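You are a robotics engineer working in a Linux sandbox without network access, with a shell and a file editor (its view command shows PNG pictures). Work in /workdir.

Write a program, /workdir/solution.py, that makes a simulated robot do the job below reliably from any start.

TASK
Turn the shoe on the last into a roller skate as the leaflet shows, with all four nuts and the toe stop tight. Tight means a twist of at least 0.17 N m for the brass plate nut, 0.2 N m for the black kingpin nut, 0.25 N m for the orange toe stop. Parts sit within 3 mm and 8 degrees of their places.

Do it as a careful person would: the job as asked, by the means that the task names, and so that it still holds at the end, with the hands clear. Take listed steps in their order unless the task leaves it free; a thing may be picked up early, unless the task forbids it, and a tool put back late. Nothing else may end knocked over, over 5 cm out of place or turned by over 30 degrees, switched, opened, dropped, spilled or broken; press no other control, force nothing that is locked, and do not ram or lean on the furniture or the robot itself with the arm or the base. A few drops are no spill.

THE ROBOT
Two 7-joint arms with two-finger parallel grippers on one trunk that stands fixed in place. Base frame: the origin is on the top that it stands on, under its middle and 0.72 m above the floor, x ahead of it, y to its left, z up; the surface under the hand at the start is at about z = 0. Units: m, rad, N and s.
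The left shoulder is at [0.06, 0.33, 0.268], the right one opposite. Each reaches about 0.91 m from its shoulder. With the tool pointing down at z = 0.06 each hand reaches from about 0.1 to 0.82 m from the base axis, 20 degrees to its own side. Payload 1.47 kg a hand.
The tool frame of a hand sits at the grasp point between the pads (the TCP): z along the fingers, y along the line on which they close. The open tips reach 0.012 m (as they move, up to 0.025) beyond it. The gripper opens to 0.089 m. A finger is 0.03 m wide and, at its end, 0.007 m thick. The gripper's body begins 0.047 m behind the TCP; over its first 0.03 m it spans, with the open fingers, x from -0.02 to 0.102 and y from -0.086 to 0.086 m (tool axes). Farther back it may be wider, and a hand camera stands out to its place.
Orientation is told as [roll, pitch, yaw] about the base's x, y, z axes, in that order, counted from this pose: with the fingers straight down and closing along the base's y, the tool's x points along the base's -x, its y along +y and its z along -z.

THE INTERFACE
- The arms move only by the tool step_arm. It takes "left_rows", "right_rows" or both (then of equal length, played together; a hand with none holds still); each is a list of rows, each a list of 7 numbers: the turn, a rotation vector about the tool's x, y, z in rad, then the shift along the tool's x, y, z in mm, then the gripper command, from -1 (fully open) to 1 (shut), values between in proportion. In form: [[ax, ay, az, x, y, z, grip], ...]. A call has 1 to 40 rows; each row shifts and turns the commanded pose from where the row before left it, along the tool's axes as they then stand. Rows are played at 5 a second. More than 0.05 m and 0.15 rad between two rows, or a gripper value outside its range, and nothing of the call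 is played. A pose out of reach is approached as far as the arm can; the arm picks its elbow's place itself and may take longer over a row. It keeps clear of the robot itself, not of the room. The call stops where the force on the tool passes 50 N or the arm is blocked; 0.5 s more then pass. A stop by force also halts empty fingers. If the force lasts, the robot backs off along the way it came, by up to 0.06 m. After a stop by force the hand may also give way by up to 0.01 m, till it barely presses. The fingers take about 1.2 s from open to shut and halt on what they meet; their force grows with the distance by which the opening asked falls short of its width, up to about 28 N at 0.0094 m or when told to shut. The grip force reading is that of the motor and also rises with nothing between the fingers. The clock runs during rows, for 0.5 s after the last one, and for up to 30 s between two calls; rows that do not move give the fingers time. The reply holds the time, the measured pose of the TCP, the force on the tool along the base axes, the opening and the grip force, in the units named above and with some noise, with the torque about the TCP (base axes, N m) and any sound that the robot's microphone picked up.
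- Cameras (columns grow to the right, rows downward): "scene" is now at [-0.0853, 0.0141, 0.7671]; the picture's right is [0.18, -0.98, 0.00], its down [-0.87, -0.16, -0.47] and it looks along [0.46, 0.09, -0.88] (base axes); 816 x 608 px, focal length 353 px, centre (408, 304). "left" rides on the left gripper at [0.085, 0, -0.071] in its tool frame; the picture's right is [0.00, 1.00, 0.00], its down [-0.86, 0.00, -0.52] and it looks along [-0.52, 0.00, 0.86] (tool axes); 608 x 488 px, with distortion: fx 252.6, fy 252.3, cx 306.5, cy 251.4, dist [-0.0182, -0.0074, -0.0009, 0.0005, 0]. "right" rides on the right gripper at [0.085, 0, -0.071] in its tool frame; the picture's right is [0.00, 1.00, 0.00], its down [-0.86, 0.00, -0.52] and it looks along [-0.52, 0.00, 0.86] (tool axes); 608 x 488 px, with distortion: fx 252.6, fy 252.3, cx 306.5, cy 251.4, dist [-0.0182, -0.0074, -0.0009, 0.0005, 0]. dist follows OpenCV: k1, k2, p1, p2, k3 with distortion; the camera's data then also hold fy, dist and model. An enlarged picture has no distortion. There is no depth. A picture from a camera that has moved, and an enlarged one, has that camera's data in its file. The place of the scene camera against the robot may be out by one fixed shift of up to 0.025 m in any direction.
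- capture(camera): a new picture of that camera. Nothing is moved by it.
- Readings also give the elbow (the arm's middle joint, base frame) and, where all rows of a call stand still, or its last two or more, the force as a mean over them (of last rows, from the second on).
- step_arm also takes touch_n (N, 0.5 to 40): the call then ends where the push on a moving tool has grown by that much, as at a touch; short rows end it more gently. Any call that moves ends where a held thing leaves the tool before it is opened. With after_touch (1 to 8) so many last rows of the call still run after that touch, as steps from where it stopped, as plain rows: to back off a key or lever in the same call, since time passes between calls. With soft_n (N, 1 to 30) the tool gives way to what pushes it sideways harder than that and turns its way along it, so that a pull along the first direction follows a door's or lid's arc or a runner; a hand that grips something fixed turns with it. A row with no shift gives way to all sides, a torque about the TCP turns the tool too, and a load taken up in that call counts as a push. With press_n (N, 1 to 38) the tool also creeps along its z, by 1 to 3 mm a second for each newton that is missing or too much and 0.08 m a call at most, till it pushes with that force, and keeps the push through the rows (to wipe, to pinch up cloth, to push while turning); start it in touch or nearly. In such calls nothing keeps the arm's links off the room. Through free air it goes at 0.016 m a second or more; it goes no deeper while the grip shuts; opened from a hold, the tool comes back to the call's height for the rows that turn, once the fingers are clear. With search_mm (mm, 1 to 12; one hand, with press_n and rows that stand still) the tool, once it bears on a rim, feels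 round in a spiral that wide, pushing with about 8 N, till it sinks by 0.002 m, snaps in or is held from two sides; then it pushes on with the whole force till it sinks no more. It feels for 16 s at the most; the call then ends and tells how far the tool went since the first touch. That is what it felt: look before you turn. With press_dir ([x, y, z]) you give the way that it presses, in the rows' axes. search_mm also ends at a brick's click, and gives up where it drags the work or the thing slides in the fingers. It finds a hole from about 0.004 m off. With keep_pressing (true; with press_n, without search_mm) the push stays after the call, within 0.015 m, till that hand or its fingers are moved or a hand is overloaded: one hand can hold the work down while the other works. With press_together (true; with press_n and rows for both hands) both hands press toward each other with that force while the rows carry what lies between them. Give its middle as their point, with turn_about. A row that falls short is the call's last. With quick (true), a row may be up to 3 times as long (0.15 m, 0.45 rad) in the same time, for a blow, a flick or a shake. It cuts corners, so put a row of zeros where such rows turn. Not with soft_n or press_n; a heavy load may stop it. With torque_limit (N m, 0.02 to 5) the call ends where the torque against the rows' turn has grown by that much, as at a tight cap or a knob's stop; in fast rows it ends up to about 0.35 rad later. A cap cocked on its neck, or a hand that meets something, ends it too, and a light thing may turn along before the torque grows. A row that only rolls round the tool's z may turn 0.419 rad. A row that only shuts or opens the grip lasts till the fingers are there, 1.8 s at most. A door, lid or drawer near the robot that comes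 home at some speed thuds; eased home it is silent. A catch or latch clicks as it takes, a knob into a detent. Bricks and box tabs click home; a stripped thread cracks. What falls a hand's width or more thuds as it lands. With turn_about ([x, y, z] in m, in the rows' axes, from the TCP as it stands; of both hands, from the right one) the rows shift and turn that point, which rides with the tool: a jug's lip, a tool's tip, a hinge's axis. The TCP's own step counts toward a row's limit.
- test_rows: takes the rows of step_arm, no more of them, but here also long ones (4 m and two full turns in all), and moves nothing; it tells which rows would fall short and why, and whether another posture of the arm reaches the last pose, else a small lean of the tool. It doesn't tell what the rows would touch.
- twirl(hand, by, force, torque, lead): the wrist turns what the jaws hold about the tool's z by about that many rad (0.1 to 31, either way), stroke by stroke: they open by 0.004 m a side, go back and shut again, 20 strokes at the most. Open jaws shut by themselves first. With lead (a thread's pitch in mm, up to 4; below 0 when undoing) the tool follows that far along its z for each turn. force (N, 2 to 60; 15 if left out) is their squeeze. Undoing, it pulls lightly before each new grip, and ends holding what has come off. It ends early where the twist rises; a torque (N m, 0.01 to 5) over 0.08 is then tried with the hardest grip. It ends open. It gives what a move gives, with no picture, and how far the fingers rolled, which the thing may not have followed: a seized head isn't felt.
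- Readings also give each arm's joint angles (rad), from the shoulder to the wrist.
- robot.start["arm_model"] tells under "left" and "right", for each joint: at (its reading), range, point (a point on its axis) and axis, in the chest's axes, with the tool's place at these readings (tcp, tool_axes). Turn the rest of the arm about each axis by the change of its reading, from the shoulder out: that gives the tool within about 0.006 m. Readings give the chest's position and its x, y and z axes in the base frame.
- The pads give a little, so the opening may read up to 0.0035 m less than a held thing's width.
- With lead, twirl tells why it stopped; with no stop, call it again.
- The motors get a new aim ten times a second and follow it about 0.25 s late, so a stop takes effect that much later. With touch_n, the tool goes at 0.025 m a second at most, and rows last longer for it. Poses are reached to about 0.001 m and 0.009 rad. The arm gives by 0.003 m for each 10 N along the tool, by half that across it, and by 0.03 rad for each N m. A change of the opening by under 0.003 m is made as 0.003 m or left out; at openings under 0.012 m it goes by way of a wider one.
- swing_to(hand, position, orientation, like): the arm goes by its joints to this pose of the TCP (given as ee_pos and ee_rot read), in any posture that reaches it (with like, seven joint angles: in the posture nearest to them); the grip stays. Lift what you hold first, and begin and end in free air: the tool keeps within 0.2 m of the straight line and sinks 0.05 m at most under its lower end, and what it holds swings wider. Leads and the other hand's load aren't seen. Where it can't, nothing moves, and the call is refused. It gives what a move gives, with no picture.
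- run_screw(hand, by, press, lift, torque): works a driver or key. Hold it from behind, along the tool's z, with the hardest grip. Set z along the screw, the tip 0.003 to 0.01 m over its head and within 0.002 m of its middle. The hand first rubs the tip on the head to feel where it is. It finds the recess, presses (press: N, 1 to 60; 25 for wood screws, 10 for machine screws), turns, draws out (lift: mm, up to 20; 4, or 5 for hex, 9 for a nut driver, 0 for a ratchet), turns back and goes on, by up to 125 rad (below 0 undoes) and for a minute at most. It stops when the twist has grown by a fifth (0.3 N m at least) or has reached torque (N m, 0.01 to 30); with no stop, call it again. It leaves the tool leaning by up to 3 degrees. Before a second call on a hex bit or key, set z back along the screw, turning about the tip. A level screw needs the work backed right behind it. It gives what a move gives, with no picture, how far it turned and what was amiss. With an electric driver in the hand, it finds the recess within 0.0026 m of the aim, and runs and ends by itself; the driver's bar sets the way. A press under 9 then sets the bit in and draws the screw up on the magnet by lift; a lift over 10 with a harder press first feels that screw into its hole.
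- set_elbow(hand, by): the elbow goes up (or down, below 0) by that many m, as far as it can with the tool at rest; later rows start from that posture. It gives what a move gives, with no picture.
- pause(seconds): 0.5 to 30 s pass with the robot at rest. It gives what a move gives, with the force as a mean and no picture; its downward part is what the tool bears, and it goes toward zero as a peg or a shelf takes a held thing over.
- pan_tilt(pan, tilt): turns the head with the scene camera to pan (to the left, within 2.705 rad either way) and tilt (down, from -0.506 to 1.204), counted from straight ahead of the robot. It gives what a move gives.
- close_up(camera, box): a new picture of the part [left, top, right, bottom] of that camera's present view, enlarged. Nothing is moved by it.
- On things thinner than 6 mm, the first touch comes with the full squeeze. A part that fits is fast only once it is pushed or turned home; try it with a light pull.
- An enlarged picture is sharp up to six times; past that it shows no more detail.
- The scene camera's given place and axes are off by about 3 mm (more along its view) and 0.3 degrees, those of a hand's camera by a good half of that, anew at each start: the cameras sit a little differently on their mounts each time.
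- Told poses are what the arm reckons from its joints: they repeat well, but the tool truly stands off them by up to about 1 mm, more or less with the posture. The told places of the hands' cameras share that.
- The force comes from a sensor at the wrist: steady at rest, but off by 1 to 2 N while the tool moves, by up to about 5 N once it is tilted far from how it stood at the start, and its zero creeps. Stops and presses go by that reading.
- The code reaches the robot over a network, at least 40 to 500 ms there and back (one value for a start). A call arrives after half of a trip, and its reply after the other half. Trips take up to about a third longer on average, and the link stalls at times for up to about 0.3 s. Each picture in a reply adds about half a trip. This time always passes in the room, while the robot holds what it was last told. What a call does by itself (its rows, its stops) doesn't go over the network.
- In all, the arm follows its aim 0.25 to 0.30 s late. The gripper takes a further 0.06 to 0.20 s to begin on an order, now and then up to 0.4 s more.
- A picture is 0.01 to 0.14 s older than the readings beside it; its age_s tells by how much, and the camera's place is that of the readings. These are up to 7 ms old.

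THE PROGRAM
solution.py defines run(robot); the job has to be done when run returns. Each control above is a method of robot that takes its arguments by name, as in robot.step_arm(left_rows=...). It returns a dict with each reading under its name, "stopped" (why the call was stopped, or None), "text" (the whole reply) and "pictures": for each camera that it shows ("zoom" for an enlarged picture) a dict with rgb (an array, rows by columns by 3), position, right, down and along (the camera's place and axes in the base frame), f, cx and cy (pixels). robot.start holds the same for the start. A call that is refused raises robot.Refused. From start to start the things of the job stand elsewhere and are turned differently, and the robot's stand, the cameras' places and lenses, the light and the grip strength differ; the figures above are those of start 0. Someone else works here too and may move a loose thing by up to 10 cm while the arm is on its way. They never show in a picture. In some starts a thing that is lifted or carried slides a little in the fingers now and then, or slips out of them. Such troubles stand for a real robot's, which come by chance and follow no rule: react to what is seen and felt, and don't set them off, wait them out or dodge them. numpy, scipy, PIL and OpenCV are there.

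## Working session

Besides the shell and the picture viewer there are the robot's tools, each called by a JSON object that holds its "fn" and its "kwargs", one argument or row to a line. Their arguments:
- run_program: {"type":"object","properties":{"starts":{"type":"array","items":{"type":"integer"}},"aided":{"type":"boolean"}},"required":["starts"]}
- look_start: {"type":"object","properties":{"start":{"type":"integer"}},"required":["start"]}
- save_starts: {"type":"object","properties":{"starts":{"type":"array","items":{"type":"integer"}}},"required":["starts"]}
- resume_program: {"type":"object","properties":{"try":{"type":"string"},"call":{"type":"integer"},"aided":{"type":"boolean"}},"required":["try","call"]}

Start 0 reads:
t: 0.0
left_ee_pos: [0.3699, 0.128, 0.4162]
left_ee_rot: [-0.002, 0.0, 0.0]
left_ft_force: [0.0, 0.0, 0.0]
left_wrist_torque: [0.0, 0.0, 0.0]
left_grip_width: 0.0888
left_grasp_force: 0.0
left_joint angles: [0.939, -0.339, -0.278, 1.824, -0.091, 1.642, -2.473]
left_elbow: [0.0419, 0.3779, 0.5611]
right_ee_pos: [0.3676, -0.1343, 0.3679]
right_ee_rot: [-0.001, 0.0, 0.003]
right_ft_force: [0.0, 0.0, 0.0]
right_wrist_torque: [0.0, 0.0, 0.0]
right_grip_width: 0.0888
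right_grasp_force: 0.1
right_joint angles: [0.988, -0.398, -0.326, 2.007, -0.126, 1.517, -2.452]
right_elbow: [0.037, -0.3959, 0.557]
chest position: [0.0, 0.0001, 0.2677]
chest axes: [[1.0, 0.0, 0.0], [0.0, 1.0, 0.0], [0.0, 0.0, 1.0]]
head pan, tilt: [0.187, 1.082]
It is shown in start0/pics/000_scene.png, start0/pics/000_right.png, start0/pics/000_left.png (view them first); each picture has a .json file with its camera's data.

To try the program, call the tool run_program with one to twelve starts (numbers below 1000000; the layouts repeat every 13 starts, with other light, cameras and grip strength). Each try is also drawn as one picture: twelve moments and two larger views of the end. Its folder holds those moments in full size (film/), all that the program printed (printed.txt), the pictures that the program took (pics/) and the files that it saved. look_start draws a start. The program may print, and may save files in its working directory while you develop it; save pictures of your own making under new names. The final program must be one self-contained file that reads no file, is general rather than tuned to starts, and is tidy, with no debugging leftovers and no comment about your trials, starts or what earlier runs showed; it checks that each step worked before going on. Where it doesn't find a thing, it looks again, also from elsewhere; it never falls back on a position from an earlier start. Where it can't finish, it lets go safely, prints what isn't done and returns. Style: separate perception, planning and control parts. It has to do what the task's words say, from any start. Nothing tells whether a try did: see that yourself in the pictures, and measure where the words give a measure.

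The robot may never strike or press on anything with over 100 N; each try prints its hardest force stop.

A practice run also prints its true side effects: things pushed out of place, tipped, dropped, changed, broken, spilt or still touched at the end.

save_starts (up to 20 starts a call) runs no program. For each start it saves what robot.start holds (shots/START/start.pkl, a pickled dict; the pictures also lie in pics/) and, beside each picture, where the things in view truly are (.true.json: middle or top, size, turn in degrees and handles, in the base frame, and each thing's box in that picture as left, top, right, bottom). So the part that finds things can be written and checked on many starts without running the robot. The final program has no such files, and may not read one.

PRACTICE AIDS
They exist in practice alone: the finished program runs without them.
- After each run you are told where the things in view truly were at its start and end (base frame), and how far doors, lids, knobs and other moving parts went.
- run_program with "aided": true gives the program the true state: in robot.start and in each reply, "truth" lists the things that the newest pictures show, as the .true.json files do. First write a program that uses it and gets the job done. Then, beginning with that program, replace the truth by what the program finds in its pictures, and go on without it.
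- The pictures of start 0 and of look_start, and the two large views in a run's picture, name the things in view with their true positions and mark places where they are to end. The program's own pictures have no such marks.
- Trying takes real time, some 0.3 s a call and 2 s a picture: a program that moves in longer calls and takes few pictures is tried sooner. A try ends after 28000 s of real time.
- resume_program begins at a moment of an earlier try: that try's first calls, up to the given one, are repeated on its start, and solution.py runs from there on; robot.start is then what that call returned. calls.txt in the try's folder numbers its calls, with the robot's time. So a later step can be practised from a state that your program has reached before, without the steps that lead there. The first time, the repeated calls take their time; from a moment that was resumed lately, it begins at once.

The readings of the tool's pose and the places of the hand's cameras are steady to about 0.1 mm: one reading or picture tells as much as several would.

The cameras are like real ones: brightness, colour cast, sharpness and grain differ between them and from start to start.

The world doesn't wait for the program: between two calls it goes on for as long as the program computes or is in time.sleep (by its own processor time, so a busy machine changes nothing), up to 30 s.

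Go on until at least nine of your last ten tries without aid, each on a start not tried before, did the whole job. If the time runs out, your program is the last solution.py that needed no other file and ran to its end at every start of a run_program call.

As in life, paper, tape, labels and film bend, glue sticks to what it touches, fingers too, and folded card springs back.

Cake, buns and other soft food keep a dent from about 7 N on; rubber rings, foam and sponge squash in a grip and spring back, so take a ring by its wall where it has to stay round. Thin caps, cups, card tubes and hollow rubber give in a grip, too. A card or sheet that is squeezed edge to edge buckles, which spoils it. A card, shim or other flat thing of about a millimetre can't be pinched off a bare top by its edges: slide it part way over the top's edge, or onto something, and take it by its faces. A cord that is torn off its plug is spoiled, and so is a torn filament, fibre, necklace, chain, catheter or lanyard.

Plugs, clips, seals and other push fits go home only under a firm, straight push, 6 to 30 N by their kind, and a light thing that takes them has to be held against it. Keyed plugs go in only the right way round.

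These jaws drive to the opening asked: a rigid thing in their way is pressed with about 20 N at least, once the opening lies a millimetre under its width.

```bash
cd /workdir; ls -laR . | head -50; cat start0/pics/*.json; nproc; free -g; python3 -V; pip list 2>/dev/null
```

```text
.:
total 16
drwxr-xr-x  4 agent agent 4096 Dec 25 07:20 .
drwxr-xr-x 22 root  root  4096 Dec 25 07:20 ..
drwxr-xr-x  2 agent agent 4096 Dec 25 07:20 pics
drwxr-xr-x  3 agent agent 4096 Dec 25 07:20 start0

./pics:
total 8
drwxr-xr-x 2 agent agent 4096 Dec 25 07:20 .
drwxr-xr-x 4 agent agent 4096 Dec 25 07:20 ..

./start0:
total 12
drwxr-xr-x 3 agent agent 4096 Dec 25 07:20 .
drwxr-xr-x 4 agent agent 4096 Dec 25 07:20 ..
drwxr-xr-x 2 agent agent 4096 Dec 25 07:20 pics

./start0/pics:
total 1516
drwxr-xr-x 2 agent agent   4096 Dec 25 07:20 .
drwxr-xr-x 3 agent agent   4096 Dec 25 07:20 ..
-rw-r--r-- 1 agent agent    274 Jan  1  1970 000_left.json
-rw-r--r-- 1 agent agent 398503 Jan  1  1970 000_left.png
-rw-r--r-- 1 agent agent    277 Jan  1  1970 000_right.json
-rw-r--r-- 1 agent agent 416868 Jan  1  1970 000_right.png
-rw-r--r-- 1 agent agent    199 Jan  1  1970 000_scene.json
-rw-r--r-- 1 agent agent 712607 Jan  1  1970 000_scene.png
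{"position": [0.2857, 0.1283, 0.4856], "right": [-0.0, 1.0, -0.0028], "down": [0.8547, 0.0015, 0.5191], "along": [0.5191, -0.0023, -0.8547], "f": 252.6, "cx": 306.5, "cy": 251.4, "fy": 252.3, "dist": [-0.0182, -0.0074, -0.0009, 0.0005, 0], "model": "radial", "age_s": 0.046}{"position": [0.2834, -0.1338, 0.4403], "right": [-0.003, 1.0, -0.0041], "down": [0.8551, 0.0047, 0.5186], "along": [0.5186, -0.0019, -0.8551], "f": 252.6, "cx": 306.5, "cy": 251.4, "fy": 252.3, "dist": [-0.0182, -0.0074, -0.0009, 0.0005, 0], "model": "radial", "age_s": 0.036}{"position": [-0.0853, 0.0141, 0.7671], "right": [0.1849, -0.9828, 0.0], "down": [-0.8681, -0.1634, -0.4687], "along": [0.4607, 0.0867, -0.8833], "f": 353.0, "cx": 408.0, "cy": 304.0, "age_s": 0.051}2
               total        used        free      shared  buff/cache   available
Mem:               3           0           3           0           0           3
Swap:              0           0           0
Python 3.13.15
```

View /workdir/start0/pics/000_scene.png

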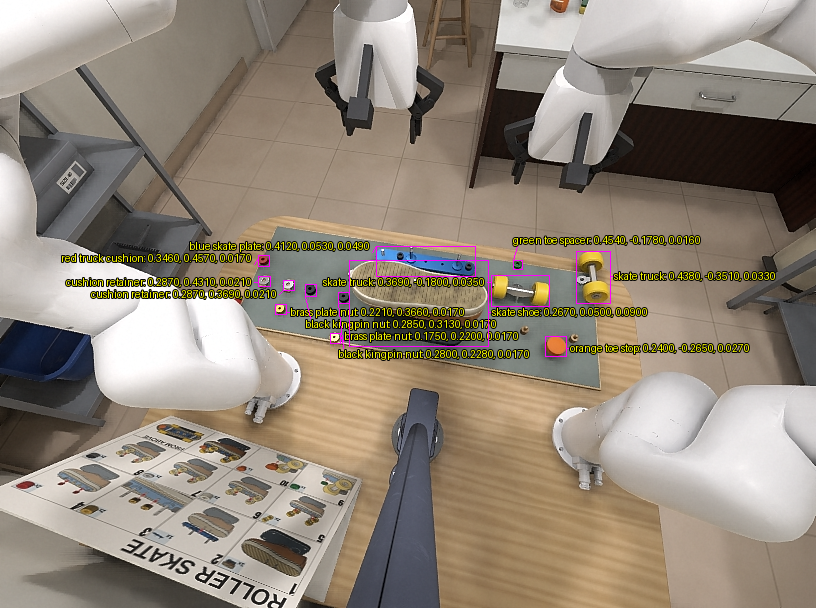

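View /workdir/start0/pics/000_right.png

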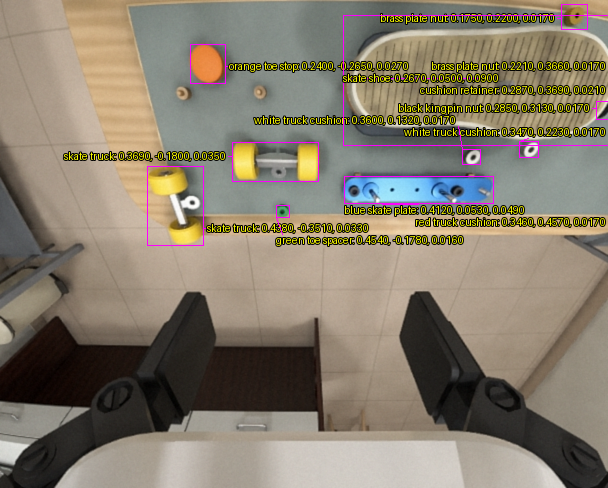

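View /workdir/start0/pics/000_left.png

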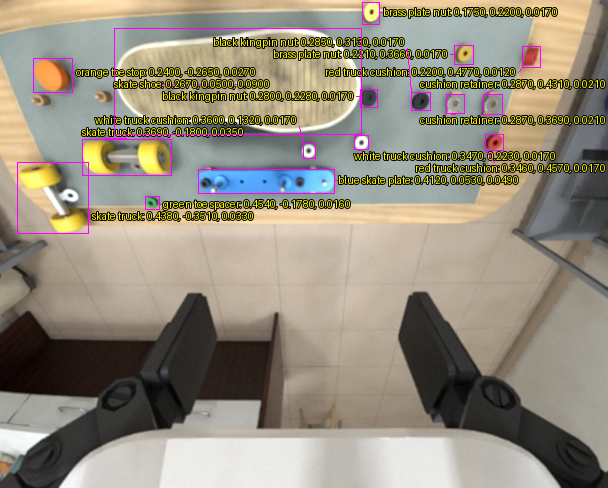

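{"fn": "save_starts", "kwargs": {
  "starts": [0,1,2,3,4,5,6,7,8,9,10,11,12]
}}

```text
shots/0: start.pkl, pics/000_scene.true.json, pics/000_right.true.json, pics/000_left.true.json
shots/1: start.pkl, pics/000_scene.true.json, pics/000_right.true.json, pics/000_left.true.json
shots/2: start.pkl, pics/000_scene.true.json, pics/000_right.true.json, pics/000_left.true.json
shots/3: start.pkl, pics/000_scene.true.json, pics/000_right.true.json, pics/000_left.true.json
shots/4: start.pkl, pics/000_scene.true.json, pics/000_right.true.json, pics/000_left.true.json
shots/5: start.pkl, pics/000_scene.true.json, pics/000_right.true.json, pics/000_left.true.json
shots/6: start.pkl, pics/000_scene.true.json, pics/000_right.true.json, pics/000_left.true.json
shots/7: start.pkl, pics/000_scene.true.json, pics/000_right.true.json, pics/000_left.true.json
shots/8: start.pkl, pics/000_scene.true.json, pics/000_right.true.json, pics/000_left.true.json
shots/9: start.pkl, pics/000_scene.true.json, pics/000_right.true.json, pics/000_left.true.json
shots/10: start.pkl, pics/000_scene.true.json, pics/000_right.true.json, pics/000_left.true.json
shots/11: start.pkl, pics/000_scene.true.json, pics/000_right.true.json, pics/000_left.true.json
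shots/12: start.pkl, pics/000_scene.true.json, pics/000_right.true.json, pics/000_left.true.json
```

```bash
cd /workdir; python3 -c "
import numpy, scipy, cv2, PIL
print(numpy.__version__, scipy.__version__, cv2.__version__, PIL.__version__)
import matplotlib
"; which gcc g++ cc; python3 -c "help('modules')" 2>/dev/null | tr -s ' ' '\n' | tr '\n' ' ' | head -c 5000
```

```text
2.3.5 1.16.1 4.12.0 12.3.0
 Please wait a moment while I gather a list of all available modules... OpenGL _stat fcntl readline PIL _statistics filecmp reprlib __future__ _string fileinput resource __hello__ _strptime fnmatch rlcompleter __phello__ _struct fractions robot_link _abc _suggestions fsspec runpy _aix_support _symtable ftplib sched _android_support _sysconfig functools scipy _apple_support _sysconfigdata__linux_x86_64-linux-gnu gc secrets _ast _testbuffer genericpath select _asyncio _testcapi getopt selectors _bisect _testclinic getpass shelve _blake2 _testclinic_limited gettext shlex _bz2 _testexternalinspection glfw shutil _codecs _testimportmultiple glob signal _codecs_cn _testinternalcapi graphlib site _codecs_hk _testlimitedcapi grp smtplib _codecs_iso2022 _testmultiphase gzip socket _codecs_jp _testsinglephase hashlib socketserver _codecs_kr _thread heapq sqlite3 _codecs_tw _threading_local hmac sre_compile _collections _tokenize html sre_constants _collections_abc _tracemalloc http sre_parse _colorize _typing idlelib ssl _compat_pickle _uuid imaplib stat _compression _warnings importlib statistics _contextvars _weakref importlib_resources string _csv _weakrefset inspect stringprep _ctypes _xxtestfuzz io struct _ctypes_test _zoneinfo ipaddress subprocess _curses abc itertools symtable _curses_panel absl json sys _datetime antigravity keyword sysconfig _dbm argparse linecache syslog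 _decimal array locale tabnanny _elementtree ast logging tarfile _functools asyncio lzma tempfile _gdbm atexit mailbox termios _hashlib base64 marshal test _heapq bdb math textwrap _imp binascii mimetypes this _interpchannels bisect mmap threading _interpqueues builtins modulefinder time _interpreters bz2 mujoco timeit _io cProfile multiprocessing tkinter _ios_support calendar netrc token _json cmath ntpath tokenize _locale cmd nturl2path tomllib _lsprof code numbers trace _lzma codecs numpy traceback _markupbase codeop opcode tracemalloc _md5 collections operator tty _multibytecodec colorsys optparse turtle _multiprocessing compileall os turtledemo _opcode concurrent pathlib types _opcode_metadata configparser pdb typing _operator contextlib pickle typing_extensions _osx_support contextvars pickletools unicodedata _pickle copy pkgutil unittest _posixshmem copyreg platform urllib _posixsubprocess csv plistlib uuid _py_abc ctypes poplib venv _pydatetime curses posix warnings _pydecimal cv2 posixpath wave _pyio dataclasses pprint weakref _pylong datetime profile webbrowser _pyrepl dbm pstats wsgiref _queue decimal pty xml _random difflib pwd xmlrpc _sha1 dis py_compile xxlimited _sha2 doctest pyclbr xxlimited_35 _sha3 email pydoc xxsubtype _signal encodings pydoc_data zipapp _sitebuiltins ensurepip pyexpat zipfile _socket enum queue zipimport _sqlite3 errno quopri zipp _sre etils random zlib _ssl faulthandler re zoneinfo Enter any module name to get more help. Or, type "modules spam" to search for modules whose name or summary contain the string "spam". Traceback (most recent call last):
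  File "<string>", line 4, in <module>
    import matplotlib
ModuleNotFoundError: No module named 'matplotlib'
which: no gcc in (/usr/local/sbin:/usr/local/bin:/usr/sbin:/usr/bin:/sbin:/bin)
which: no g++ in (/usr/local/sbin:/usr/local/bin:/usr/sbin:/usr/bin:/sbin:/bin)
which: no cc in (/usr/local/sbin:/usr/local/bin:/usr/sbin:/usr/bin:/sbin:/bin)
```

```bash
cd /workdir; ls -la shots/0 shots/0/pics; cat shots/0/pics/000_scene.true.json; echo; cat shots/0/pics/000_left.true.json; python3 -c "
import pickle
s=pickle.load(open('shots/0/start.pkl','rb'))
for k,v in s.items():
    if k=='pictures':
        for c,p in v.items():
            print(c,{a:(b if a!='rgb' else b.shape) for a,b in p.items()})
    else: print(k,':',v)
"
```

```text
shots/0:
total 3212
drwxr-xr-x  3 agent agent    4096 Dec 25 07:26 .
drwxr-xr-x 15 agent agent    4096 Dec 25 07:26 ..
drwxr-xr-x  2 agent agent    4096 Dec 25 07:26 pics
-rw-r--r--  1 agent agent 3273537 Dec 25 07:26 start.pkl

shots/0/pics:
total 1504
drwxr-xr-x 2 agent agent   4096 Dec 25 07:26 .
drwxr-xr-x 3 agent agent   4096 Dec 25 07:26 ..
-rw-r--r-- 1 agent agent    274 Jan  1  1970 000_left.json
-rw-r--r-- 1 agent agent 379023 Jan  1  1970 000_left.png
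-rw-r--r-- 1 agent agent   2842 Jan  1  1970 000_left.true.json
-rw-r--r-- 1 agent agent    277 Jan  1  1970 000_right.json
-rw-r--r-- 1 agent agent 409751 Jan  1  1970 000_right.png
-rw-r--r-- 1 agent agent   2766 Jan  1  1970 000_right.true.json
-rw-r--r-- 1 agent agent    199 Jan  1  1970 000_scene.json
-rw-r--r-- 1 agent agent 711614 Jan  1  1970 000_scene.png
-rw-r--r-- 1 agent agent   2774 Jan  1  1970 000_scene.true.json
{"time_s": 0.0, "things": [{"name": "blue skate plate", "centre": [0.412, 0.053, 0.049], "size": [0.25, 0.04, 0.057], "yaw": 90.0, "tilt": 0, "foot_top_z": [0.021, 0.078], "box": [376, 246, 475, 276]}, {"name": "red truck cushion", "centre": [0.22, 0.477, 0.012], "size": [0.024, 0.023, 0.012], "yaw": -29.0, "tilt": 41, "foot_top_z": [-0.003, 0.027]}, {"name": "skate truck", "centre": [0.369, -0.18, 0.035], "size": [0.064, 0.124, 0.054], "yaw": 179.0, "tilt": 23, "foot_top_z": [-0.002, 0.073], "box": [491, 275, 549, 306]}, {"name": "white truck cushion", "centre": [0.347, 0.223, 0.017], "size": [0.022, 0.021, 0.012], "yaw": -102.0, "tilt": 0, "foot_top_z": [0.011, 0.023]}, {"name": "cushion retainer", "centre": [0.287, 0.369, 0.021], "size": [0.026, 0.025, 0.005], "yaw": 90.0, "tilt": 0, "foot_top_z": [0.019, 0.024], "box": [283, 280, 294, 290]}, {"name": "red truck cushion", "centre": [0.346, 0.457, 0.017], "size": [0.024, 0.023, 0.012], "yaw": 14.0, "tilt": 0, "foot_top_z": [0.011, 0.023], "box": [258, 255, 269, 266]}, {"name": "skate truck", "centre": [0.438, -0.351, 0.033], "size": [0.064, 0.124, 0.054], "yaw": -87.0, "tilt": 21, "foot_top_z": [-0.01, 0.076], "box": [576, 251, 610, 303]}, {"name": "white truck cushion", "centre": [0.36, 0.132, 0.017], "size": [0.022, 0.021, 0.012], "yaw": -119.0, "tilt": 0, "foot_top_z": [0.011, 0.023]}, {"name":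 "cushion retainer", "centre": [0.287, 0.431, 0.021], "size": [0.026, 0.025, 0.005], "yaw": 90.0, "tilt": 0, "foot_top_z": [0.019, 0.024], "box": [258, 276, 270, 286]}, {"name": "green toe spacer", "centre": [0.454, -0.178, 0.016], "size": [0.022, 0.021, 0.01], "yaw": 37.0, "tilt": 0, "foot_top_z": [0.011, 0.021], "box": [513, 260, 522, 269]}, {"name": "brass plate nut", "centre": [0.221, 0.366, 0.017], "size": [0.021, 0.02, 0.012], "yaw": -152.0, "tilt": 0, "foot_top_z": [0.011, 0.023], "box": [275, 304, 286, 314]}, {"name": "black kingpin nut", "centre": [0.285, 0.313, 0.017], "size": [0.025, 0.024, 0.013], "yaw": -151.0, "tilt": 0, "foot_top_z": [0.011, 0.024], "box": [305, 284, 316, 296]}, {"name": "brass plate nut", "centre": [0.175, 0.22, 0.017], "size": [0.021, 0.02, 0.012], "yaw": -104.0, "tilt": 0, "foot_top_z": [0.011, 0.023], "box": [330, 333, 340, 343]}, {"name": "black kingpin nut", "centre": [0.28, 0.228, 0.017], "size": [0.025, 0.024, 0.013], "yaw": -38.0, "tilt": 0, "foot_top_z": [0.011, 0.024], "box": [338, 292, 349, 303]}, {"name": "orange toe stop", "centre": [0.24, -0.265, 0.027], "size": [0.042, 0.042, 0.032], "yaw": 165.0, "tilt": 0, "foot_top_z": [0.011, 0.043], "box": [545, 336, 566, 356]}, {"name": "skate shoe", "centre": [0.267, 0.05, 0.09], "size": [0.285, 0.125, 0.158], "yaw": 90.0, "tilt": 0, "foot_top_z": [0.011, 0.169], "box": [349, 260, 488, 346]}]}
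{"time_s": 0.0, "things": [{"name": "blue skate plate", "centre": [0.412, 0.053, 0.049], "size": [0.25, 0.04, 0.057], "yaw": 90.0, "tilt": 0, "foot_top_z": [0.021, 0.078], "box": [198, 169, 334, 193]}, {"name": "red truck cushion", "centre": [0.22, 0.477, 0.012], "size": [0.024, 0.023, 0.012], "yaw": -29.0, "tilt": 41, "foot_top_z": [-0.003, 0.027], "box": [522, 46, 540, 67]}, {"name": "skate truck", "centre": [0.369, -0.18, 0.035], "size": [0.064, 0.124, 0.054], "yaw": 179.0, "tilt": 23, "foot_top_z": [-0.002, 0.073], "box": [82, 139, 171, 175]}, {"name": "white truck cushion", "centre": [0.347, 0.223, 0.017], "size": [0.022, 0.021, 0.012], "yaw": -102.0, "tilt": 0, "foot_top_z": [0.011, 0.023], "box": [354, 135, 368, 149]}, {"name": "cushion retainer", "centre": [0.287, 0.369, 0.021], "size": [0.026, 0.025, 0.005], "yaw": 90.0, "tilt": 0, "foot_top_z": [0.019, 0.024], "box": [446, 94, 464, 113]}, {"name": "red truck cushion", "centre": [0.346, 0.457, 0.017], "size": [0.024, 0.023, 0.012], "yaw": 14.0, "tilt": 0, "foot_top_z": [0.011, 0.023], "box": [485, 134, 503, 150]}, {"name": "skate truck", "centre": [0.438, -0.351, 0.033], "size": [0.064, 0.124, 0.054], "yaw": -87.0, "tilt": 21, "foot_top_z": [-0.01, 0.076], "box": [17, 162, 88, 233]}, {"name": "white truck cushion", "centre": [0.36, 0.132, 0.017], "size": [0.022, 0.021, 0.012], "yaw": -119.0, "tilt": 0, "foot_top_z": [0.011, 0.023], "box": [303, 143, 315, 158]}, {"name": "cushion retainer", "centre": [0.287, 0.431, 0.021], "size": [0.026, 0.025, 0.005], "yaw": 90.0, "tilt": 0, "foot_top_z": [0.019, 0.024], "box": [483, 94, 502, 114]}, {"name": "green toe spacer", "centre": [0.454, -0.178, 0.016], "size": [0.022, 0.021, 0.01], "yaw": 37.0, "tilt": 0, "foot_top_z": [0.011, 0.021], "box": [145, 196, 159, 209]}, {"name":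 "brass plate nut", "centre": [0.221, 0.366, 0.017], "size": [0.021, 0.02, 0.012], "yaw": -152.0, "tilt": 0, "foot_top_z": [0.011, 0.023], "box": [454, 45, 473, 64]}, {"name": "black kingpin nut", "centre": [0.285, 0.313, 0.017], "size": [0.025, 0.024, 0.013], "yaw": -151.0, "tilt": 0, "foot_top_z": [0.011, 0.024], "box": [411, 92, 430, 110]}, {"name": "brass plate nut", "centre": [0.175, 0.22, 0.017], "size": [0.021, 0.02, 0.012], "yaw": -104.0, "tilt": 0, "foot_top_z": [0.011, 0.023], "box": [362, 2, 379, 24]}, {"name": "black kingpin nut", "centre": [0.28, 0.228, 0.017], "size": [0.025, 0.024, 0.013], "yaw": -38.0, "tilt": 0, "foot_top_z": [0.011, 0.024], "box": [360, 89, 377, 107]}, {"name": "orange toe stop", "centre": [0.24, -0.265, 0.027], "size": [0.042, 0.042, 0.032], "yaw": 165.0, "tilt": 0, "foot_top_z": [0.011, 0.043], "box": [33, 58, 72, 92]}, {"name": "skate shoe", "centre": [0.267, 0.05, 0.09], "size": [0.285, 0.125, 0.158], "yaw": 90.0, "tilt": 0, "foot_top_z": [0.011, 0.169], "box": [114, 28, 361, 134]}]}stopped : None
text : t: 0.0
left_ee_pos: [0.3699, 0.128, 0.4162]
left_ee_rot: [-0.002, 0.0, 0.0]
left_ft_force: [0.0, 0.0, 0.0]
left_wrist_torque: [0.0, 0.0, 0.0]
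left_grip_width: 0.0888
left_grasp_force: 0.0
left_joint angles: [0.939, -0.339, -0.278, 1.824, -0.091, 1.642, -2.473]
left_elbow: [0.0419, 0.3779, 0.5611]
right_ee_pos: [0.3676, -0.1343, 0.3679]
right_ee_rot: [-0.001, 0.0, 0.003]
right_ft_force: [0.0, 0.0, 0.0]
right_wrist_torque: [0.0, 0.0, 0.0]
right_grip_width: 0.0888
right_grasp_force: 0.1
right_joint angles: [0.988, -0.398, -0.326, 2.007, -0.126, 1.517, -2.452]
right_elbow: [0.037, -0.3959, 0.557]
chest position: [0.0, 0.0001, 0.2677]
chest axes: [[1.0, 0.0, 0.0], [0.0, 1.0, 0.0], [0.0, 0.0, 1.0]]
head pan, tilt: [0.187, 1.082]
t : 0.0
left_ee_pos : [0.3699, 0.128, 0.4162]
left_ee_rot : [-0.002, 0.0, 0.0]
left_ft_force : [0.0, 0.0, 0.0]
left_wrist_torque : [0.0, 0.0, 0.0]
left_grip_width : 0.0888
left_grasp_force : 0.0
left_joint angles : [0.939, -0.339, -0.278, 1.824, -0.091, 1.642, -2.473]
left_elbow : [0.0419, 0.3779, 0.5611]
right_ee_pos : [0.3676, -0.1343, 0.3679]
right_ee_rot : [-0.001, 0.0, 0.003]
right_ft_force : [0.0, 0.0, 0.0]
right_wrist_torque : [0.0, 0.0, 0.0]
right_grip_width : 0.0888
right_grasp_force : 0.1
right_joint angles : [0.988, -0.398, -0.326, 2.007, -0.126, 1.517, -2.452]
right_elbow : [0.037, -0.3959, 0.557]
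chest position : [0.0, 0.0001, 0.2677]
chest axes : [[1.0, 0.0, 0.0], [0.0, 1.0, 0.0], [0.0, 0.0, 1.0]]
head pan, tilt : [0.187, 1.082]
scene {'position': array([-0.0853,  0.0141,  0.7671]), 'right': array([ 0.1849, -0.9828,  0.    ]), 'down': array([-0.8681, -0.1634, -0.4687]), 'along': array([ 0.4607,  0.0867, -0.8833]), 'f': 353.0, 'cx': 408.0, 'cy': 304.0, 'age_s': 0.051, 'rgb': (608, 816, 3)}
right {'position': array([ 0.2834, -0.1338,  0.4403]), 'right': array([-0.003 ,  1.    , -0.0041]), 'down': array([0.8551, 0.0047, 0.5186]), 'along': array([ 0.5186, -0.0019, -0.8551]), 'f': 252.6, 'cx': 306.5, 'cy': 251.4, 'fy': 252.3, 'dist': array([-0.0182, -0.0074, -0.0009,  0.0005,  0.    ]), 'model': 'radial', 'age_s': 0.036, 'rgb': (488, 608, 3)}
left {'position': array([0.2857, 0.1283, 0.4856]), 'right': array([-0.    ,  1.    , -0.0028]), 'down': array([0.8547, 0.0015, 0.5191]), 'along': array([ 0.5191, -0.0023, -0.8547]), 'f': 252.6, 'cx': 306.5, 'cy': 251.4, 'fy': 252.3, 'dist': array([-0.0182, -0.0074, -0.0009,  0.0005,  0.    ]), 'model': 'radial', 'age_s': 0.046, 'rgb': (488, 608, 3)}
arm_model : {'left': {'at': [0.93829, -0.33772, -0.27716, 1.82387, -0.09058, 1.64235, -2.47226], 'range': [[-3.05433, 3.05433], [-2.02458, 2.05949], [-3.05433, 3.05433], [-0.05236, 3.15905], [-3.05433, 3.05433], [-1.65806, 3.10669], [-3.05433, 3.05433]], 'point': [[0.06, 0.33, 0.0], [0.06, 0.33, 0.0], [0.0026, 0.4083, 0.2765], [0.0424, 0.3784, 0.2932], [0.3102, 0.1754, 0.395], [0.3102, 0.1754, 0.395], [0.3699, 0.1281, 0.2981]], 'axis': [[0.0, 0.0, -1.0], [0.8066, 0.5911, 0.0], [0.1959, -0.2673, -0.9435], [0.6231, 0.7768, -0.0907], [-0.7821, 0.6189, -0.0724], [0.6206, 0.7841, -0.0005], [-0.0004, 0.001, 1.0]], 'slides': [False, False, False, False, False, False, False], 'tcp': [0.3699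, 0.128, 0.1483], 'tool_axes': [[-1.0, 0.0002, -0.0004], [0.0002, 1.0, -0.001], [0.0004, -0.001, -1.0]]}, 'right': {'at': [0.98803, -0.39846, -0.32655, 2.00678, -0.12636, 1.51634, -2.45201], 'range': [[-3.05433, 3.05433], [-2.02458, 2.05949], [-3.05433, 3.05433], [-0.05236, 3.15905], [-3.05433, 3.05433], [-1.65806, 3.10669], [-3.05433, 3.05433]], 'point': [[0.06, -0.33, 0.0], [0.06, -0.33, 0.0], [-0.0026, -0.4249, 0.2701], [0.0367, -0.3959, 0.2894], [0.3094, -0.1823, 0.347], [0.3094, -0.1823, 0.347], [0.3679, -0.134, 0.2499]], 'axis': [[0.0, 0.0, 1.0], [-0.8349, 0.5504, 0.0], [-0.2136, -0.324, 0.9216], [-0.6281, 0.7681, 0.1245], [0.7685, 0.6374, -0.056], [-0.6385, 0.7696, -0.0013], [-0.0003, -0.002, -1.0]], 'slides': [False, False, False, False, False, False, False], 'tcp': [0.3678, -0.1343, 0.1001], 'tool_axes': [[-1.0, -0.0029, 0.0003], [-0.0029, 1.0, -0.002], [-0.0003, -0.002, -1.0]]}}
```

View /workdir/shots/0/pics/000_scene.png

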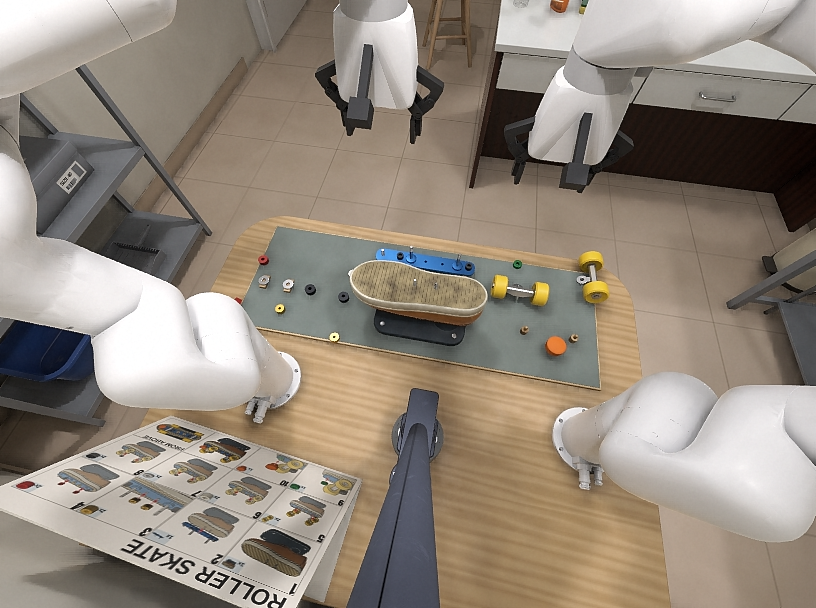

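```bash
cd /workdir; mkdir -p dev; cat > dev/montage.py <<'E'
import sys, cv2, numpy as np
def montage(files, cols, out, w=None, crop=None):
    ims=[cv2.imread(f) for f in files]
    if crop: ims=[i[crop[1]:crop[3],crop[0]:crop[2]] for i in ims]
    if w: ims=[cv2.resize(i,(w,int(i.shape[0]*w/i.shape[1])),interpolation=cv2.INTER_AREA if w<i.shape[1] else cv2.INTER_CUBIC) for i in ims]
    H=max(i.shape[0] for i in ims);W=max(i.shape[1] for i in ims)
    rows=(len(ims)+cols-1)//cols
    M=np.zeros((rows*H,cols*W,3),np.uint8)
    for k,i in enumerate(ims):
        M[k//cols*H:k//cols*H+i.shape[0],k%cols*W:k%cols*W+i.shape[1]]=i
        cv2.putText(M,files[k][-28:],(k%cols*W+3,k//cols*H+14),0,0.45,(0,255,255),1)
    cv2.imwrite(out,M)
if __name__=='__main__':
    montage(sys.argv[4:],int(sys.argv[2]),sys.argv[1],int(sys.argv[3]) or None)
E
python3 dev/montage.py dev/m1.png 3 640 shots/{1,2,3,4,5,6}/pics/000_scene.png; python3 dev/montage.py dev/m2.png 3 640 shots/{7,8,9,10,11,12}/pics/000_scene.png
python3 - <<'E'
import json,pickle
for s in range(13):
    th={}
    for c in ['scene','left','right']:
        for t in json.load(open(f'shots/{s}/pics/000_{c}.true.json'))['things']:
            th[(t['name'],tuple(t['centre']))]=t
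    st=pickle.load(open(f'shots/{s}/start.pkl','rb'))
    print('==',s,st['left_ee_pos'],st['right_ee_pos'],st['head pan, tilt'],st['chest position'],st['pictures']['scene']['position'],st['pictures']['scene']['f'],st['pictures']['left']['f'],st['pictures']['right']['f'])
    for k in sorted(th): t=th[k]; print('  ',t['name'],t['centre'],t['yaw'],t['tilt'],t['foot_top_z'])
E
```

```text
== 0 [0.3699, 0.128, 0.4162] [0.3676, -0.1343, 0.3679] [0.187, 1.082] [0.0, 0.0001, 0.2677] [-0.0853  0.0141  0.7671] 353.0 252.6 252.6
   black kingpin nut [0.28, 0.228, 0.017] -38.0 0 [0.011, 0.024]
   black kingpin nut [0.285, 0.313, 0.017] -151.0 0 [0.011, 0.024]
   blue skate plate [0.412, 0.053, 0.049] 90.0 0 [0.021, 0.078]
   brass plate nut [0.175, 0.22, 0.017] -104.0 0 [0.011, 0.023]
   brass plate nut [0.221, 0.366, 0.017] -152.0 0 [0.011, 0.023]
   cushion retainer [0.287, 0.369, 0.021] 90.0 0 [0.019, 0.024]
   cushion retainer [0.287, 0.431, 0.021] 90.0 0 [0.019, 0.024]
   green toe spacer [0.454, -0.178, 0.016] 37.0 0 [0.011, 0.021]
   orange toe stop [0.24, -0.265, 0.027] 165.0 0 [0.011, 0.043]
   red truck cushion [0.22, 0.477, 0.012] -29.0 41 [-0.003, 0.027]
   red truck cushion [0.346, 0.457, 0.017] 14.0 0 [0.011, 0.023]
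   skate shoe [0.267, 0.05, 0.09] 90.0 0 [0.011, 0.169]
   skate truck [0.369, -0.18, 0.035] 179.0 23 [-0.002, 0.073]
   skate truck [0.438, -0.351, 0.033] -87.0 21 [-0.01, 0.076]
   white truck cushion [0.347, 0.223, 0.017] -102.0 0 [0.011, 0.023]
   white truck cushion [0.36, 0.132, 0.017] -119.0 0 [0.011, 0.023]
== 1 [0.3771, 0.1067, 0.342] [0.3432, -0.1884, 0.4302] [-0.087, 1.094] [0.0001, 0.0003, 0.268] [-0.0853 -0.0065  0.7663] 320.5 252.6 252.6
   black kingpin nut [0.18, 0.238, 0.017] -19.0 0 [0.011, 0.024]
   black kingpin nut [0.474, 0.238, 0.013] 90.0 41 [0.0, 0.025]
   blue skate plate [0.412, 0.053, 0.049] 90.0 0 [0.021, 0.078]
   brass plate nut [0.36, 0.18, 0.017] -64.0 0 [0.011, 0.023]
   brass plate nut [0.364, 0.297, 0.017] -96.0 0 [0.011, 0.023]
   cushion retainer [0.287, 0.369, 0.021] 90.0 0 [0.019, 0.024]
   cushion retainer [0.287, 0.431, 0.021] 90.0 0 [0.019, 0.024]
   green toe spacer [0.455, -0.201, 0.016] 135.0 0 [0.011, 0.021]
   orange toe stop [0.388, -0.34, 0.027] -66.0 0 [0.011, 0.043]
   red truck cushion [0.332, 0.435, 0.017] -45.0 0 [0.011, 0.023]
   red truck cushion [0.477, 0.36, 0.011] 82.0 31 [-0.001, 0.023]
   skate shoe [0.267, 0.05, 0.09] 90.0 0 [0.011, 0.169]
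   skate truck [0.201, -0.2, 0.035] 10.0 23 [-0.002, 0.073]
   skate truck [0.269, -0.357, 0.038] -65.0 6 [0.007, 0.069]
   white truck cushion [0.181, 0.292, 0.017] 139.0 0 [0.011, 0.023]
   white truck cushion [0.474, 0.014, 0.012] -125.0 44 [-0.003, 0.027]
== 2 [0.3293, 0.2121, 0.4143] [0.5267, -0.0888, 0.3613] [-0.003, 1.075] [-0.0001, 0.0001, 0.2678] [-8.330e-02 -2.000e-04  7.677e-01] 418.6 252.6 252.6
   black kingpin nut [0.385, 0.23, 0.017] 37.0 0 [0.011, 0.024]
   black kingpin nut [0.442, 0.349, 0.017] -121.0 0 [0.011, 0.024]
   blue skate plate [0.412, 0.053, 0.049] 90.0 0 [0.021, 0.078]
   brass plate nut [0.364, 0.484, 0.01] 179.0 90 [-0.004, 0.024]
   brass plate nut [0.431, 0.406, 0.017] -152.0 0 [0.011, 0.023]
   cushion retainer [0.287, 0.369, 0.021] 90.0 0 [0.019, 0.024]
   cushion retainer [0.287, 0.431, 0.021] 90.0 0 [0.019, 0.024]
   green toe spacer [0.184, -0.127, 0.016] 84.0 0 [0.011, 0.021]
   orange toe stop [0.42, -0.362, 0.027] -30.0 0 [0.011, 0.043]
   red truck cushion [0.203, 0.292, 0.017] 139.0 0 [0.011, 0.023]
   red truck cushion [0.24, 0.396, 0.017] 64.0 0 [0.011, 0.023]
   skate shoe [0.267, 0.05, 0.09] 90.0 0 [0.011, 0.169]
   skate truck [0.272, -0.181, 0.038] 90.0 0 [0.011, 0.065]
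   skate truck [0.298, -0.359, 0.034] 91.0 38 [-0.006, 0.075]
   white truck cushion [0.332, 0.369, 0.017] 19.0 0 [0.011, 0.023]
   white truck cushion [0.459, 0.281, 0.017] 137.0 0 [0.011, 0.023]
== 3 [0.3658, 0.1413, 0.3408] [0.3451, -0.1856, 0.4246] [0.098, 1.082] [-0.0, 0.0001, 0.268] [-0.0844  0.0074  0.7672] 335.8 252.6 252.6
   black kingpin nut [0.176, 0.311, 0.017] -5.0 0 [0.011, 0.024]
   black kingpin nut [0.402, 0.372, 0.017] -161.0 0 [0.011, 0.024]
   blue skate plate [0.412, 0.053, 0.049] 90.0 0 [0.021, 0.078]
   brass plate nut [0.36, 0.347, 0.017] 76.0 0 [0.011, 0.023]
   brass plate nut [0.463, -0.033, 0.017] -171.0 0 [0.011, 0.023]
   cushion retainer [0.287, 0.369, 0.021] 90.0 0 [0.019, 0.024]
   cushion retainer [0.287, 0.431, 0.021] 90.0 0 [0.019, 0.024]
   green toe spacer [0.211, -0.216, 0.016] -35.0 0 [0.011, 0.021]
   orange toe stop [0.296, -0.156, 0.027] 86.0 0 [0.011, 0.043]
   red truck cushion [0.231, 0.384, 0.017] 168.0 0 [0.011, 0.023]
   red truck cushion [0.464, 0.175, 0.017] -41.0 0 [0.011, 0.023]
   skate shoe [0.267, 0.05, 0.09] 90.0 0 [0.011, 0.169]
   skate truck [0.222, -0.313, 0.035] 174.0 23 [-0.002, 0.073]
   skate truck [0.314, -0.264, 0.035] 11.0 23 [-0.002, 0.073]
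   white truck cushion [0.415, 0.449, 0.017] -154.0 0 [0.011, 0.023]
   white truck cushion [0.434, 0.226, 0.017] -105.0 0 [0.011, 0.023]
== 4 [0.3987, 0.236, 0.4221] [0.3633, -0.1469, 0.4279] [-0.026, 1.093] [-0.0, 0.0001, 0.268] [-0.0849 -0.0019  0.7665] 392.1 252.6 252.6
   black kingpin nut [0.373, 0.401, 0.017] 7.0 0 [0.011, 0.024]
   black kingpin nut [0.396, 0.468, 0.017] -110.0 0 [0.011, 0.024]
   blue skate plate [0.412, 0.053, 0.049] 90.0 0 [0.021, 0.078]
   brass plate nut [0.183, 0.322, 0.017] 24.0 0 [0.011, 0.023]
   brass plate nut [0.228, 0.307, 0.017] 118.0 0 [0.011, 0.023]
   cushion retainer [0.287, 0.369, 0.021] 90.0 0 [0.019, 0.024]
   cushion retainer [0.287, 0.431, 0.021] 90.0 0 [0.019, 0.024]
   green toe spacer [0.303, -0.241, 0.016] 133.0 0 [0.011, 0.021]
   orange toe stop [0.442, -0.287, 0.027] 62.0 0 [0.011, 0.043]
   red truck cushion [0.364, 0.195, 0.017] -160.0 0 [0.011, 0.023]
   red truck cushion [0.463, 0.16, 0.017] -174.0 0 [0.011, 0.023]
   skate shoe [0.267, 0.05, 0.09] 90.0 0 [0.011, 0.169]
   skate truck [0.205, -0.18, 0.035] 139.0 23 [-0.002, 0.073]
   skate truck [0.335, -0.381, 0.031] 117.0 38 [-0.017, 0.078]
   white truck cushion [0.213, 0.251, 0.017] 51.0 0 [0.011, 0.023]
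   white truck cushion [0.331, 0.3, 0.017] -46.0 0 [0.011, 0.023]
== 5 [0.3617, 0.1518, 0.3869] [0.369, -0.1317, 0.39] [0.054, 1.075] [-0.0001, 0.0, 0.2681] [-0.0834  0.0042  0.7678] 364.9 252.6 252.6
   black kingpin nut [0.264, 0.319, 0.017] 77.0 0 [0.011, 0.024]
   black kingpin nut [0.431, 0.228, 0.017] 18.0 0 [0.011, 0.024]
   blue skate plate [0.412, 0.053, 0.049] 90.0 0 [0.021, 0.078]
   brass plate nut [0.426, 0.456, 0.017] 7.0 0 [0.011, 0.023]
   brass plate nut [0.477, 0.075, 0.011] -99.0 37 [-0.001, 0.023]
   cushion retainer [0.287, 0.369, 0.021] 90.0 0 [0.019, 0.024]
   cushion retainer [0.287, 0.431, 0.021] 90.0 0 [0.019, 0.024]
   green toe spacer [0.378, -0.154, 0.016] 128.0 0 [0.011, 0.021]
   orange toe stop [0.215, -0.321, 0.027] 149.0 0 [0.011, 0.043]
   red truck cushion [0.235, 0.478, 0.012] -112.0 38 [-0.002, 0.026]
   red truck cushion [0.484, 0.393, 0.011] 85.0 90 [0.0, 0.023]
   skate shoe [0.267, 0.05, 0.09] 90.0 0 [0.011, 0.169]
   skate truck [0.258, -0.171, 0.035] -45.0 23 [-0.002, 0.073]
   skate truck [0.356, -0.399, 0.025] 92.0 23 [-0.012, 0.062]
   white truck cushion [0.175, 0.102, 0.017] -7.0 0 [0.011, 0.023]
   white truck cushion [0.371, 0.258, 0.017] -6.0 0 [0.011, 0.023]
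== 6 [0.3694, 0.1287, 0.3398] [0.3595, -0.1556, 0.3716] [0.009, 1.068] [-0.0001, -0.0002, 0.2681] [-8.270e-02  7.000e-04  7.682e-01] 377.8 252.6 252.6
   black kingpin nut [0.196, 0.361, 0.017] -107.0 0 [0.011, 0.024]
   black kingpin nut [0.2, 0.46, 0.017] 94.0 0 [0.011, 0.024]
   blue skate plate [0.412, 0.053, 0.049] 90.0 0 [0.021, 0.078]
   brass plate nut [0.384, 0.292, 0.017] -60.0 0 [0.011, 0.023]
   brass plate nut [0.428, 0.391, 0.017] 164.0 0 [0.011, 0.023]
   cushion retainer [0.287, 0.369, 0.021] 90.0 0 [0.019, 0.024]
   cushion retainer [0.287, 0.431, 0.021] 90.0 0 [0.019, 0.024]
   green toe spacer [0.452, -0.336, 0.016] 87.0 0 [0.011, 0.021]
   orange toe stop [0.388, -0.346, 0.027] 109.0 0 [0.011, 0.043]
   red truck cushion [0.367, 0.153, 0.017] 177.0 0 [0.011, 0.023]
   red truck cushion [0.385, 0.422, 0.017] -156.0 0 [0.011, 0.023]
   skate shoe [0.267, 0.05, 0.09] 90.0 0 [0.011, 0.169]
   skate truck [0.257, -0.403, 0.027] 106.0 33 [-0.016, 0.071]
   skate truck [0.272, -0.181, 0.038] 90.0 0 [0.011, 0.065]
   white truck cushion [0.294, 0.236, 0.017] 63.0 0 [0.011, 0.023]
   white truck cushion [0.458, 0.289, 0.017] -169.0 0 [0.011, 0.023]
== 7 [0.3604, 0.1532, 0.3453] [0.3691, -0.1294, 0.384] [0.066, 1.058] [0.0002, 0.0, 0.268] [-0.0819  0.0053  0.7691] 330.0 252.6 252.6
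   black kingpin nut [0.315, 0.266, 0.017] -126.0 0 [0.011, 0.024]
   black kingpin nut [0.458, 0.413, 0.017] -122.0 0 [0.011, 0.024]
   blue skate plate [0.412, 0.053, 0.049] 90.0 0 [0.021, 0.078]
   brass plate nut [0.172, 0.195, 0.017] -104.0 0 [0.011, 0.023]
   brass plate nut [0.456, 0.18, 0.017] 92.0 0 [0.011, 0.023]
   cushion retainer [0.287, 0.369, 0.021] 90.0 0 [0.019, 0.024]
   cushion retainer [0.287, 0.431, 0.021] 90.0 0 [0.019, 0.024]
   green toe spacer [0.308, -0.141, 0.016] 101.0 0 [0.011, 0.021]
   orange toe stop [0.381, -0.236, 0.027] 118.0 0 [0.011, 0.043]
   red truck cushion [0.241, 0.434, 0.017] 77.0 0 [0.011, 0.023]
   red truck cushion [0.407, 0.468, 0.017] 80.0 0 [0.011, 0.023]
   skate shoe [0.267, 0.05, 0.09] 90.0 0 [0.011, 0.169]
   skate truck [0.23, -0.335, 0.036] -93.0 15 [0.002, 0.071]
   skate truck [0.4, -0.377, 0.032] 112.0 49 [-0.014, 0.077]
   white truck cushion [0.198, 0.277, 0.017] 29.0 0 [0.011, 0.023]
   white truck cushion [0.403, 0.27, 0.017] -134.0 0 [0.011, 0.023]
== 8 [0.354, 0.1666, 0.3528] [0.3405, -0.1941, 0.4079] [-0.033, 1.098] [0.0001, 0.0002, 0.2683] [-0.0854 -0.0024  0.766 ] 363.5 252.6 252.6
   black kingpin nut [0.177, 0.261, 0.017] 26.0 0 [0.011, 0.024]
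   black kingpin nut [0.478, 0.209, 0.012] -90.0 90 [-0.005, 0.029]
   blue skate plate [0.412, 0.053, 0.049] 90.0 0 [0.021, 0.078]
   brass plate nut [0.176, 0.154, 0.017] 12.0 0 [0.011, 0.023]
   brass plate nut [0.451, 0.386, 0.017] -73.0 0 [0.011, 0.023]
   cushion retainer [0.287, 0.369, 0.021] 90.0 0 [0.019, 0.024]
   cushion retainer [0.287, 0.431, 0.021] 90.0 0 [0.019, 0.024]
   green toe spacer [0.279, -0.269, 0.016] -135.0 0 [0.011, 0.021]
   orange toe stop [0.241, -0.436, 0.016] 135.0 180 [0.0, 0.032]
   red truck cushion [0.173, -0.043, 0.017] 35.0 0 [0.011, 0.023]
   red truck cushion [0.248, 0.397, 0.017] 76.0 0 [0.011, 0.023]
   skate shoe [0.267, 0.05, 0.09] 90.0 0 [0.011, 0.169]
   skate truck [0.327, -0.143, 0.035] -105.0 23 [-0.002, 0.073]
   skate truck [0.379, -0.32, 0.035] -27.0 23 [-0.002, 0.073]
   white truck cushion [0.222, 0.468, 0.017] -151.0 0 [0.011, 0.023]
   white truck cushion [0.262, 0.304, 0.017] 14.0 0 [0.011, 0.023]
== 9 [0.3769, 0.104, 0.4388] [0.339, -0.196, 0.3824] [0.056, 1.101] [0.0001, -0.0001, 0.268] [-0.0857  0.0042  0.7658] 363.1 252.6 252.6
   black kingpin nut [0.211, 0.421, 0.017] 61.0 0 [0.011, 0.024]
   black kingpin nut [0.216, 0.302, 0.017] -97.0 0 [0.011, 0.024]
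   blue skate plate [0.412, 0.053, 0.049] 90.0 0 [0.021, 0.078]
   brass plate nut [0.304, 0.232, 0.017] 35.0 0 [0.011, 0.023]
   brass plate nut [0.477, 0.141, 0.011] -169.0 36 [-0.001, 0.023]
   cushion retainer [0.287, 0.369, 0.021] 90.0 0 [0.019, 0.024]
   cushion retainer [0.287, 0.431, 0.021] 90.0 0 [0.019, 0.024]
   green toe spacer [0.241, -0.321, 0.016] -156.0 0 [0.011, 0.021]
   orange toe stop [0.347, -0.161, 0.027] 90.0 0 [0.011, 0.043]
   red truck cushion [0.284, 0.305, 0.017] -31.0 0 [0.011, 0.023]
   red truck cushion [0.337, 0.432, 0.017] 79.0 0 [0.011, 0.023]
   skate shoe [0.267, 0.05, 0.09] 90.0 0 [0.011, 0.169]
   skate truck [0.207, -0.207, 0.035] -133.0 23 [-0.002, 0.073]
   skate truck [0.316, -0.332, 0.035] 1.0 23 [-0.002, 0.073]
   white truck cushion [0.182, 0.231, 0.017] -22.0 0 [0.011, 0.023]
   white truck cushion [0.461, 0.31, 0.017] -166.0 0 [0.011, 0.023]
== 10 [0.332, 0.2085, 0.349] [0.3706, -0.1269, 0.4145] [0.105, 1.089] [-0.0002, 0.0, 0.2682] [-0.085   0.0079  0.7667] 394.1 252.6 252.6
   black kingpin nut [0.387, 0.283, 0.017] -166.0 0 [0.011, 0.024]
   black kingpin nut [0.404, 0.463, 0.017] -151.0 0 [0.011, 0.024]
   blue skate plate [0.412, 0.053, 0.049] 90.0 0 [0.021, 0.078]
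   brass plate nut [0.462, 0.369, 0.017] 178.0 0 [0.011, 0.023]
   brass plate nut [0.463, 0.238, 0.017] 2.0 0 [0.011, 0.023]
   cushion retainer [0.287, 0.369, 0.021] 90.0 0 [0.019, 0.024]
   cushion retainer [0.287, 0.431, 0.021] 90.0 0 [0.019, 0.024]
   green toe spacer [0.305, -0.179, 0.016] 141.0 0 [0.011, 0.021]
   orange toe stop [0.372, -0.122, 0.027] -170.0 0 [0.011, 0.043]
   red truck cushion [0.39, 0.398, 0.017] -78.0 0 [0.011, 0.023]
   red truck cushion [0.44, 0.305, 0.017] 88.0 0 [0.011, 0.023]
   skate shoe [0.267, 0.05, 0.09] 90.0 0 [0.011, 0.169]
   skate truck [0.193, -0.179, 0.035] -9.0 23 [-0.002, 0.073]
   skate truck [0.389, -0.288, 0.035] -93.0 23 [-0.002, 0.073]
   white truck cushion [0.201, 0.432, 0.017] -60.0 0 [0.011, 0.023]
   white truck cushion [0.221, 0.358, 0.017] 144.0 0 [0.011, 0.023]
== 11 [0.3579, 0.1583, 0.3496] [0.3504, -0.1748, 0.4109] [0.028, 1.093] [0.0, 0.0, 0.268] [-0.0849  0.0022  0.7664] 366.0 252.6 252.6
   black kingpin nut [0.284, 0.188, 0.017] -131.0 0 [0.011, 0.024]
   black kingpin nut [0.353, 0.238, 0.017] 141.0 0 [0.011, 0.024]
   blue skate plate [0.412, 0.003, 0.049] 90.0 0 [0.021, 0.078]
   brass plate nut [0.195, 0.204, 0.017] 168.0 0 [0.011, 0.023]
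   brass plate nut [0.205, 0.246, 0.017] -174.0 0 [0.011, 0.023]
   cushion retainer [0.287, 0.319, 0.021] 90.0 0 [0.019, 0.024]
   cushion retainer [0.287, 0.381, 0.021] 90.0 0 [0.019, 0.024]
   green toe spacer [0.452, -0.367, 0.016] 43.0 0 [0.011, 0.021]
   orange toe stop [0.381, -0.419, 0.027] -99.0 0 [0.011, 0.043]
   red truck cushion [0.196, 0.307, 0.017] 35.0 0 [0.011, 0.023]
   red truck cushion [0.456, 0.272, 0.017] 19.0 0 [0.011, 0.023]
   skate shoe [0.267, 0.0, 0.09] 90.0 0 [0.011, 0.169]
   skate truck [0.217, -0.189, 0.035] -88.0 23 [-0.002, 0.073]
   skate truck [0.284, -0.284, 0.035] -75.0 23 [-0.002, 0.073]
   white truck cushion [0.275, 0.438, 0.011] 0.0 90 [-0.004, 0.025]
   white truck cushion [0.341, 0.192, 0.017] 145.0 0 [0.011, 0.023]
== 12 [0.3411, 0.193, 0.3867] [0.3747, -0.1137, 0.3435] [0.014, 1.094] [0.0, 0.0, 0.2678] [-0.0851  0.0011  0.7663] 327.0 252.6 252.6
   black kingpin nut [0.199, 0.236, 0.017] -132.0 0 [0.011, 0.024]
   black kingpin nut [0.35, 0.414, 0.017] -87.0 0 [0.011, 0.024]
   blue skate plate [0.412, 0.053, 0.049] 90.0 0 [0.021, 0.078]
   brass plate nut [0.22, 0.443, 0.017] -48.0 0 [0.011, 0.023]
   brass plate nut [0.371, 0.315, 0.017] -81.0 0 [0.011, 0.023]
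   cushion retainer [0.287, 0.369, 0.021] 90.0 0 [0.019, 0.024]
   cushion retainer [0.287, 0.431, 0.021] 90.0 0 [0.019, 0.024]
   green toe spacer [0.465, -0.089, 0.016] 48.0 0 [0.011, 0.021]
   orange toe stop [0.461, -0.261, 0.027] -93.0 0 [0.011, 0.043]
   red truck cushion [0.253, 0.248, 0.017] 138.0 0 [0.011, 0.023]
   red truck cushion [0.36, 0.029, 0.017] -32.0 0 [0.011, 0.023]
   skate shoe [0.267, 0.05, 0.09] 90.0 0 [0.011, 0.169]
   skate truck [0.222, -0.208, 0.035] -125.0 23 [-0.002, 0.073]
   skate truck [0.415, -0.396, 0.025] 90.0 26 [-0.013, 0.063]
   white truck cushion [0.197, 0.323, 0.017] -170.0 0 [0.011, 0.023]
   white truck cushion [0.464, 0.433, 0.017] -76.0 0 [0.011, 0.023]
```

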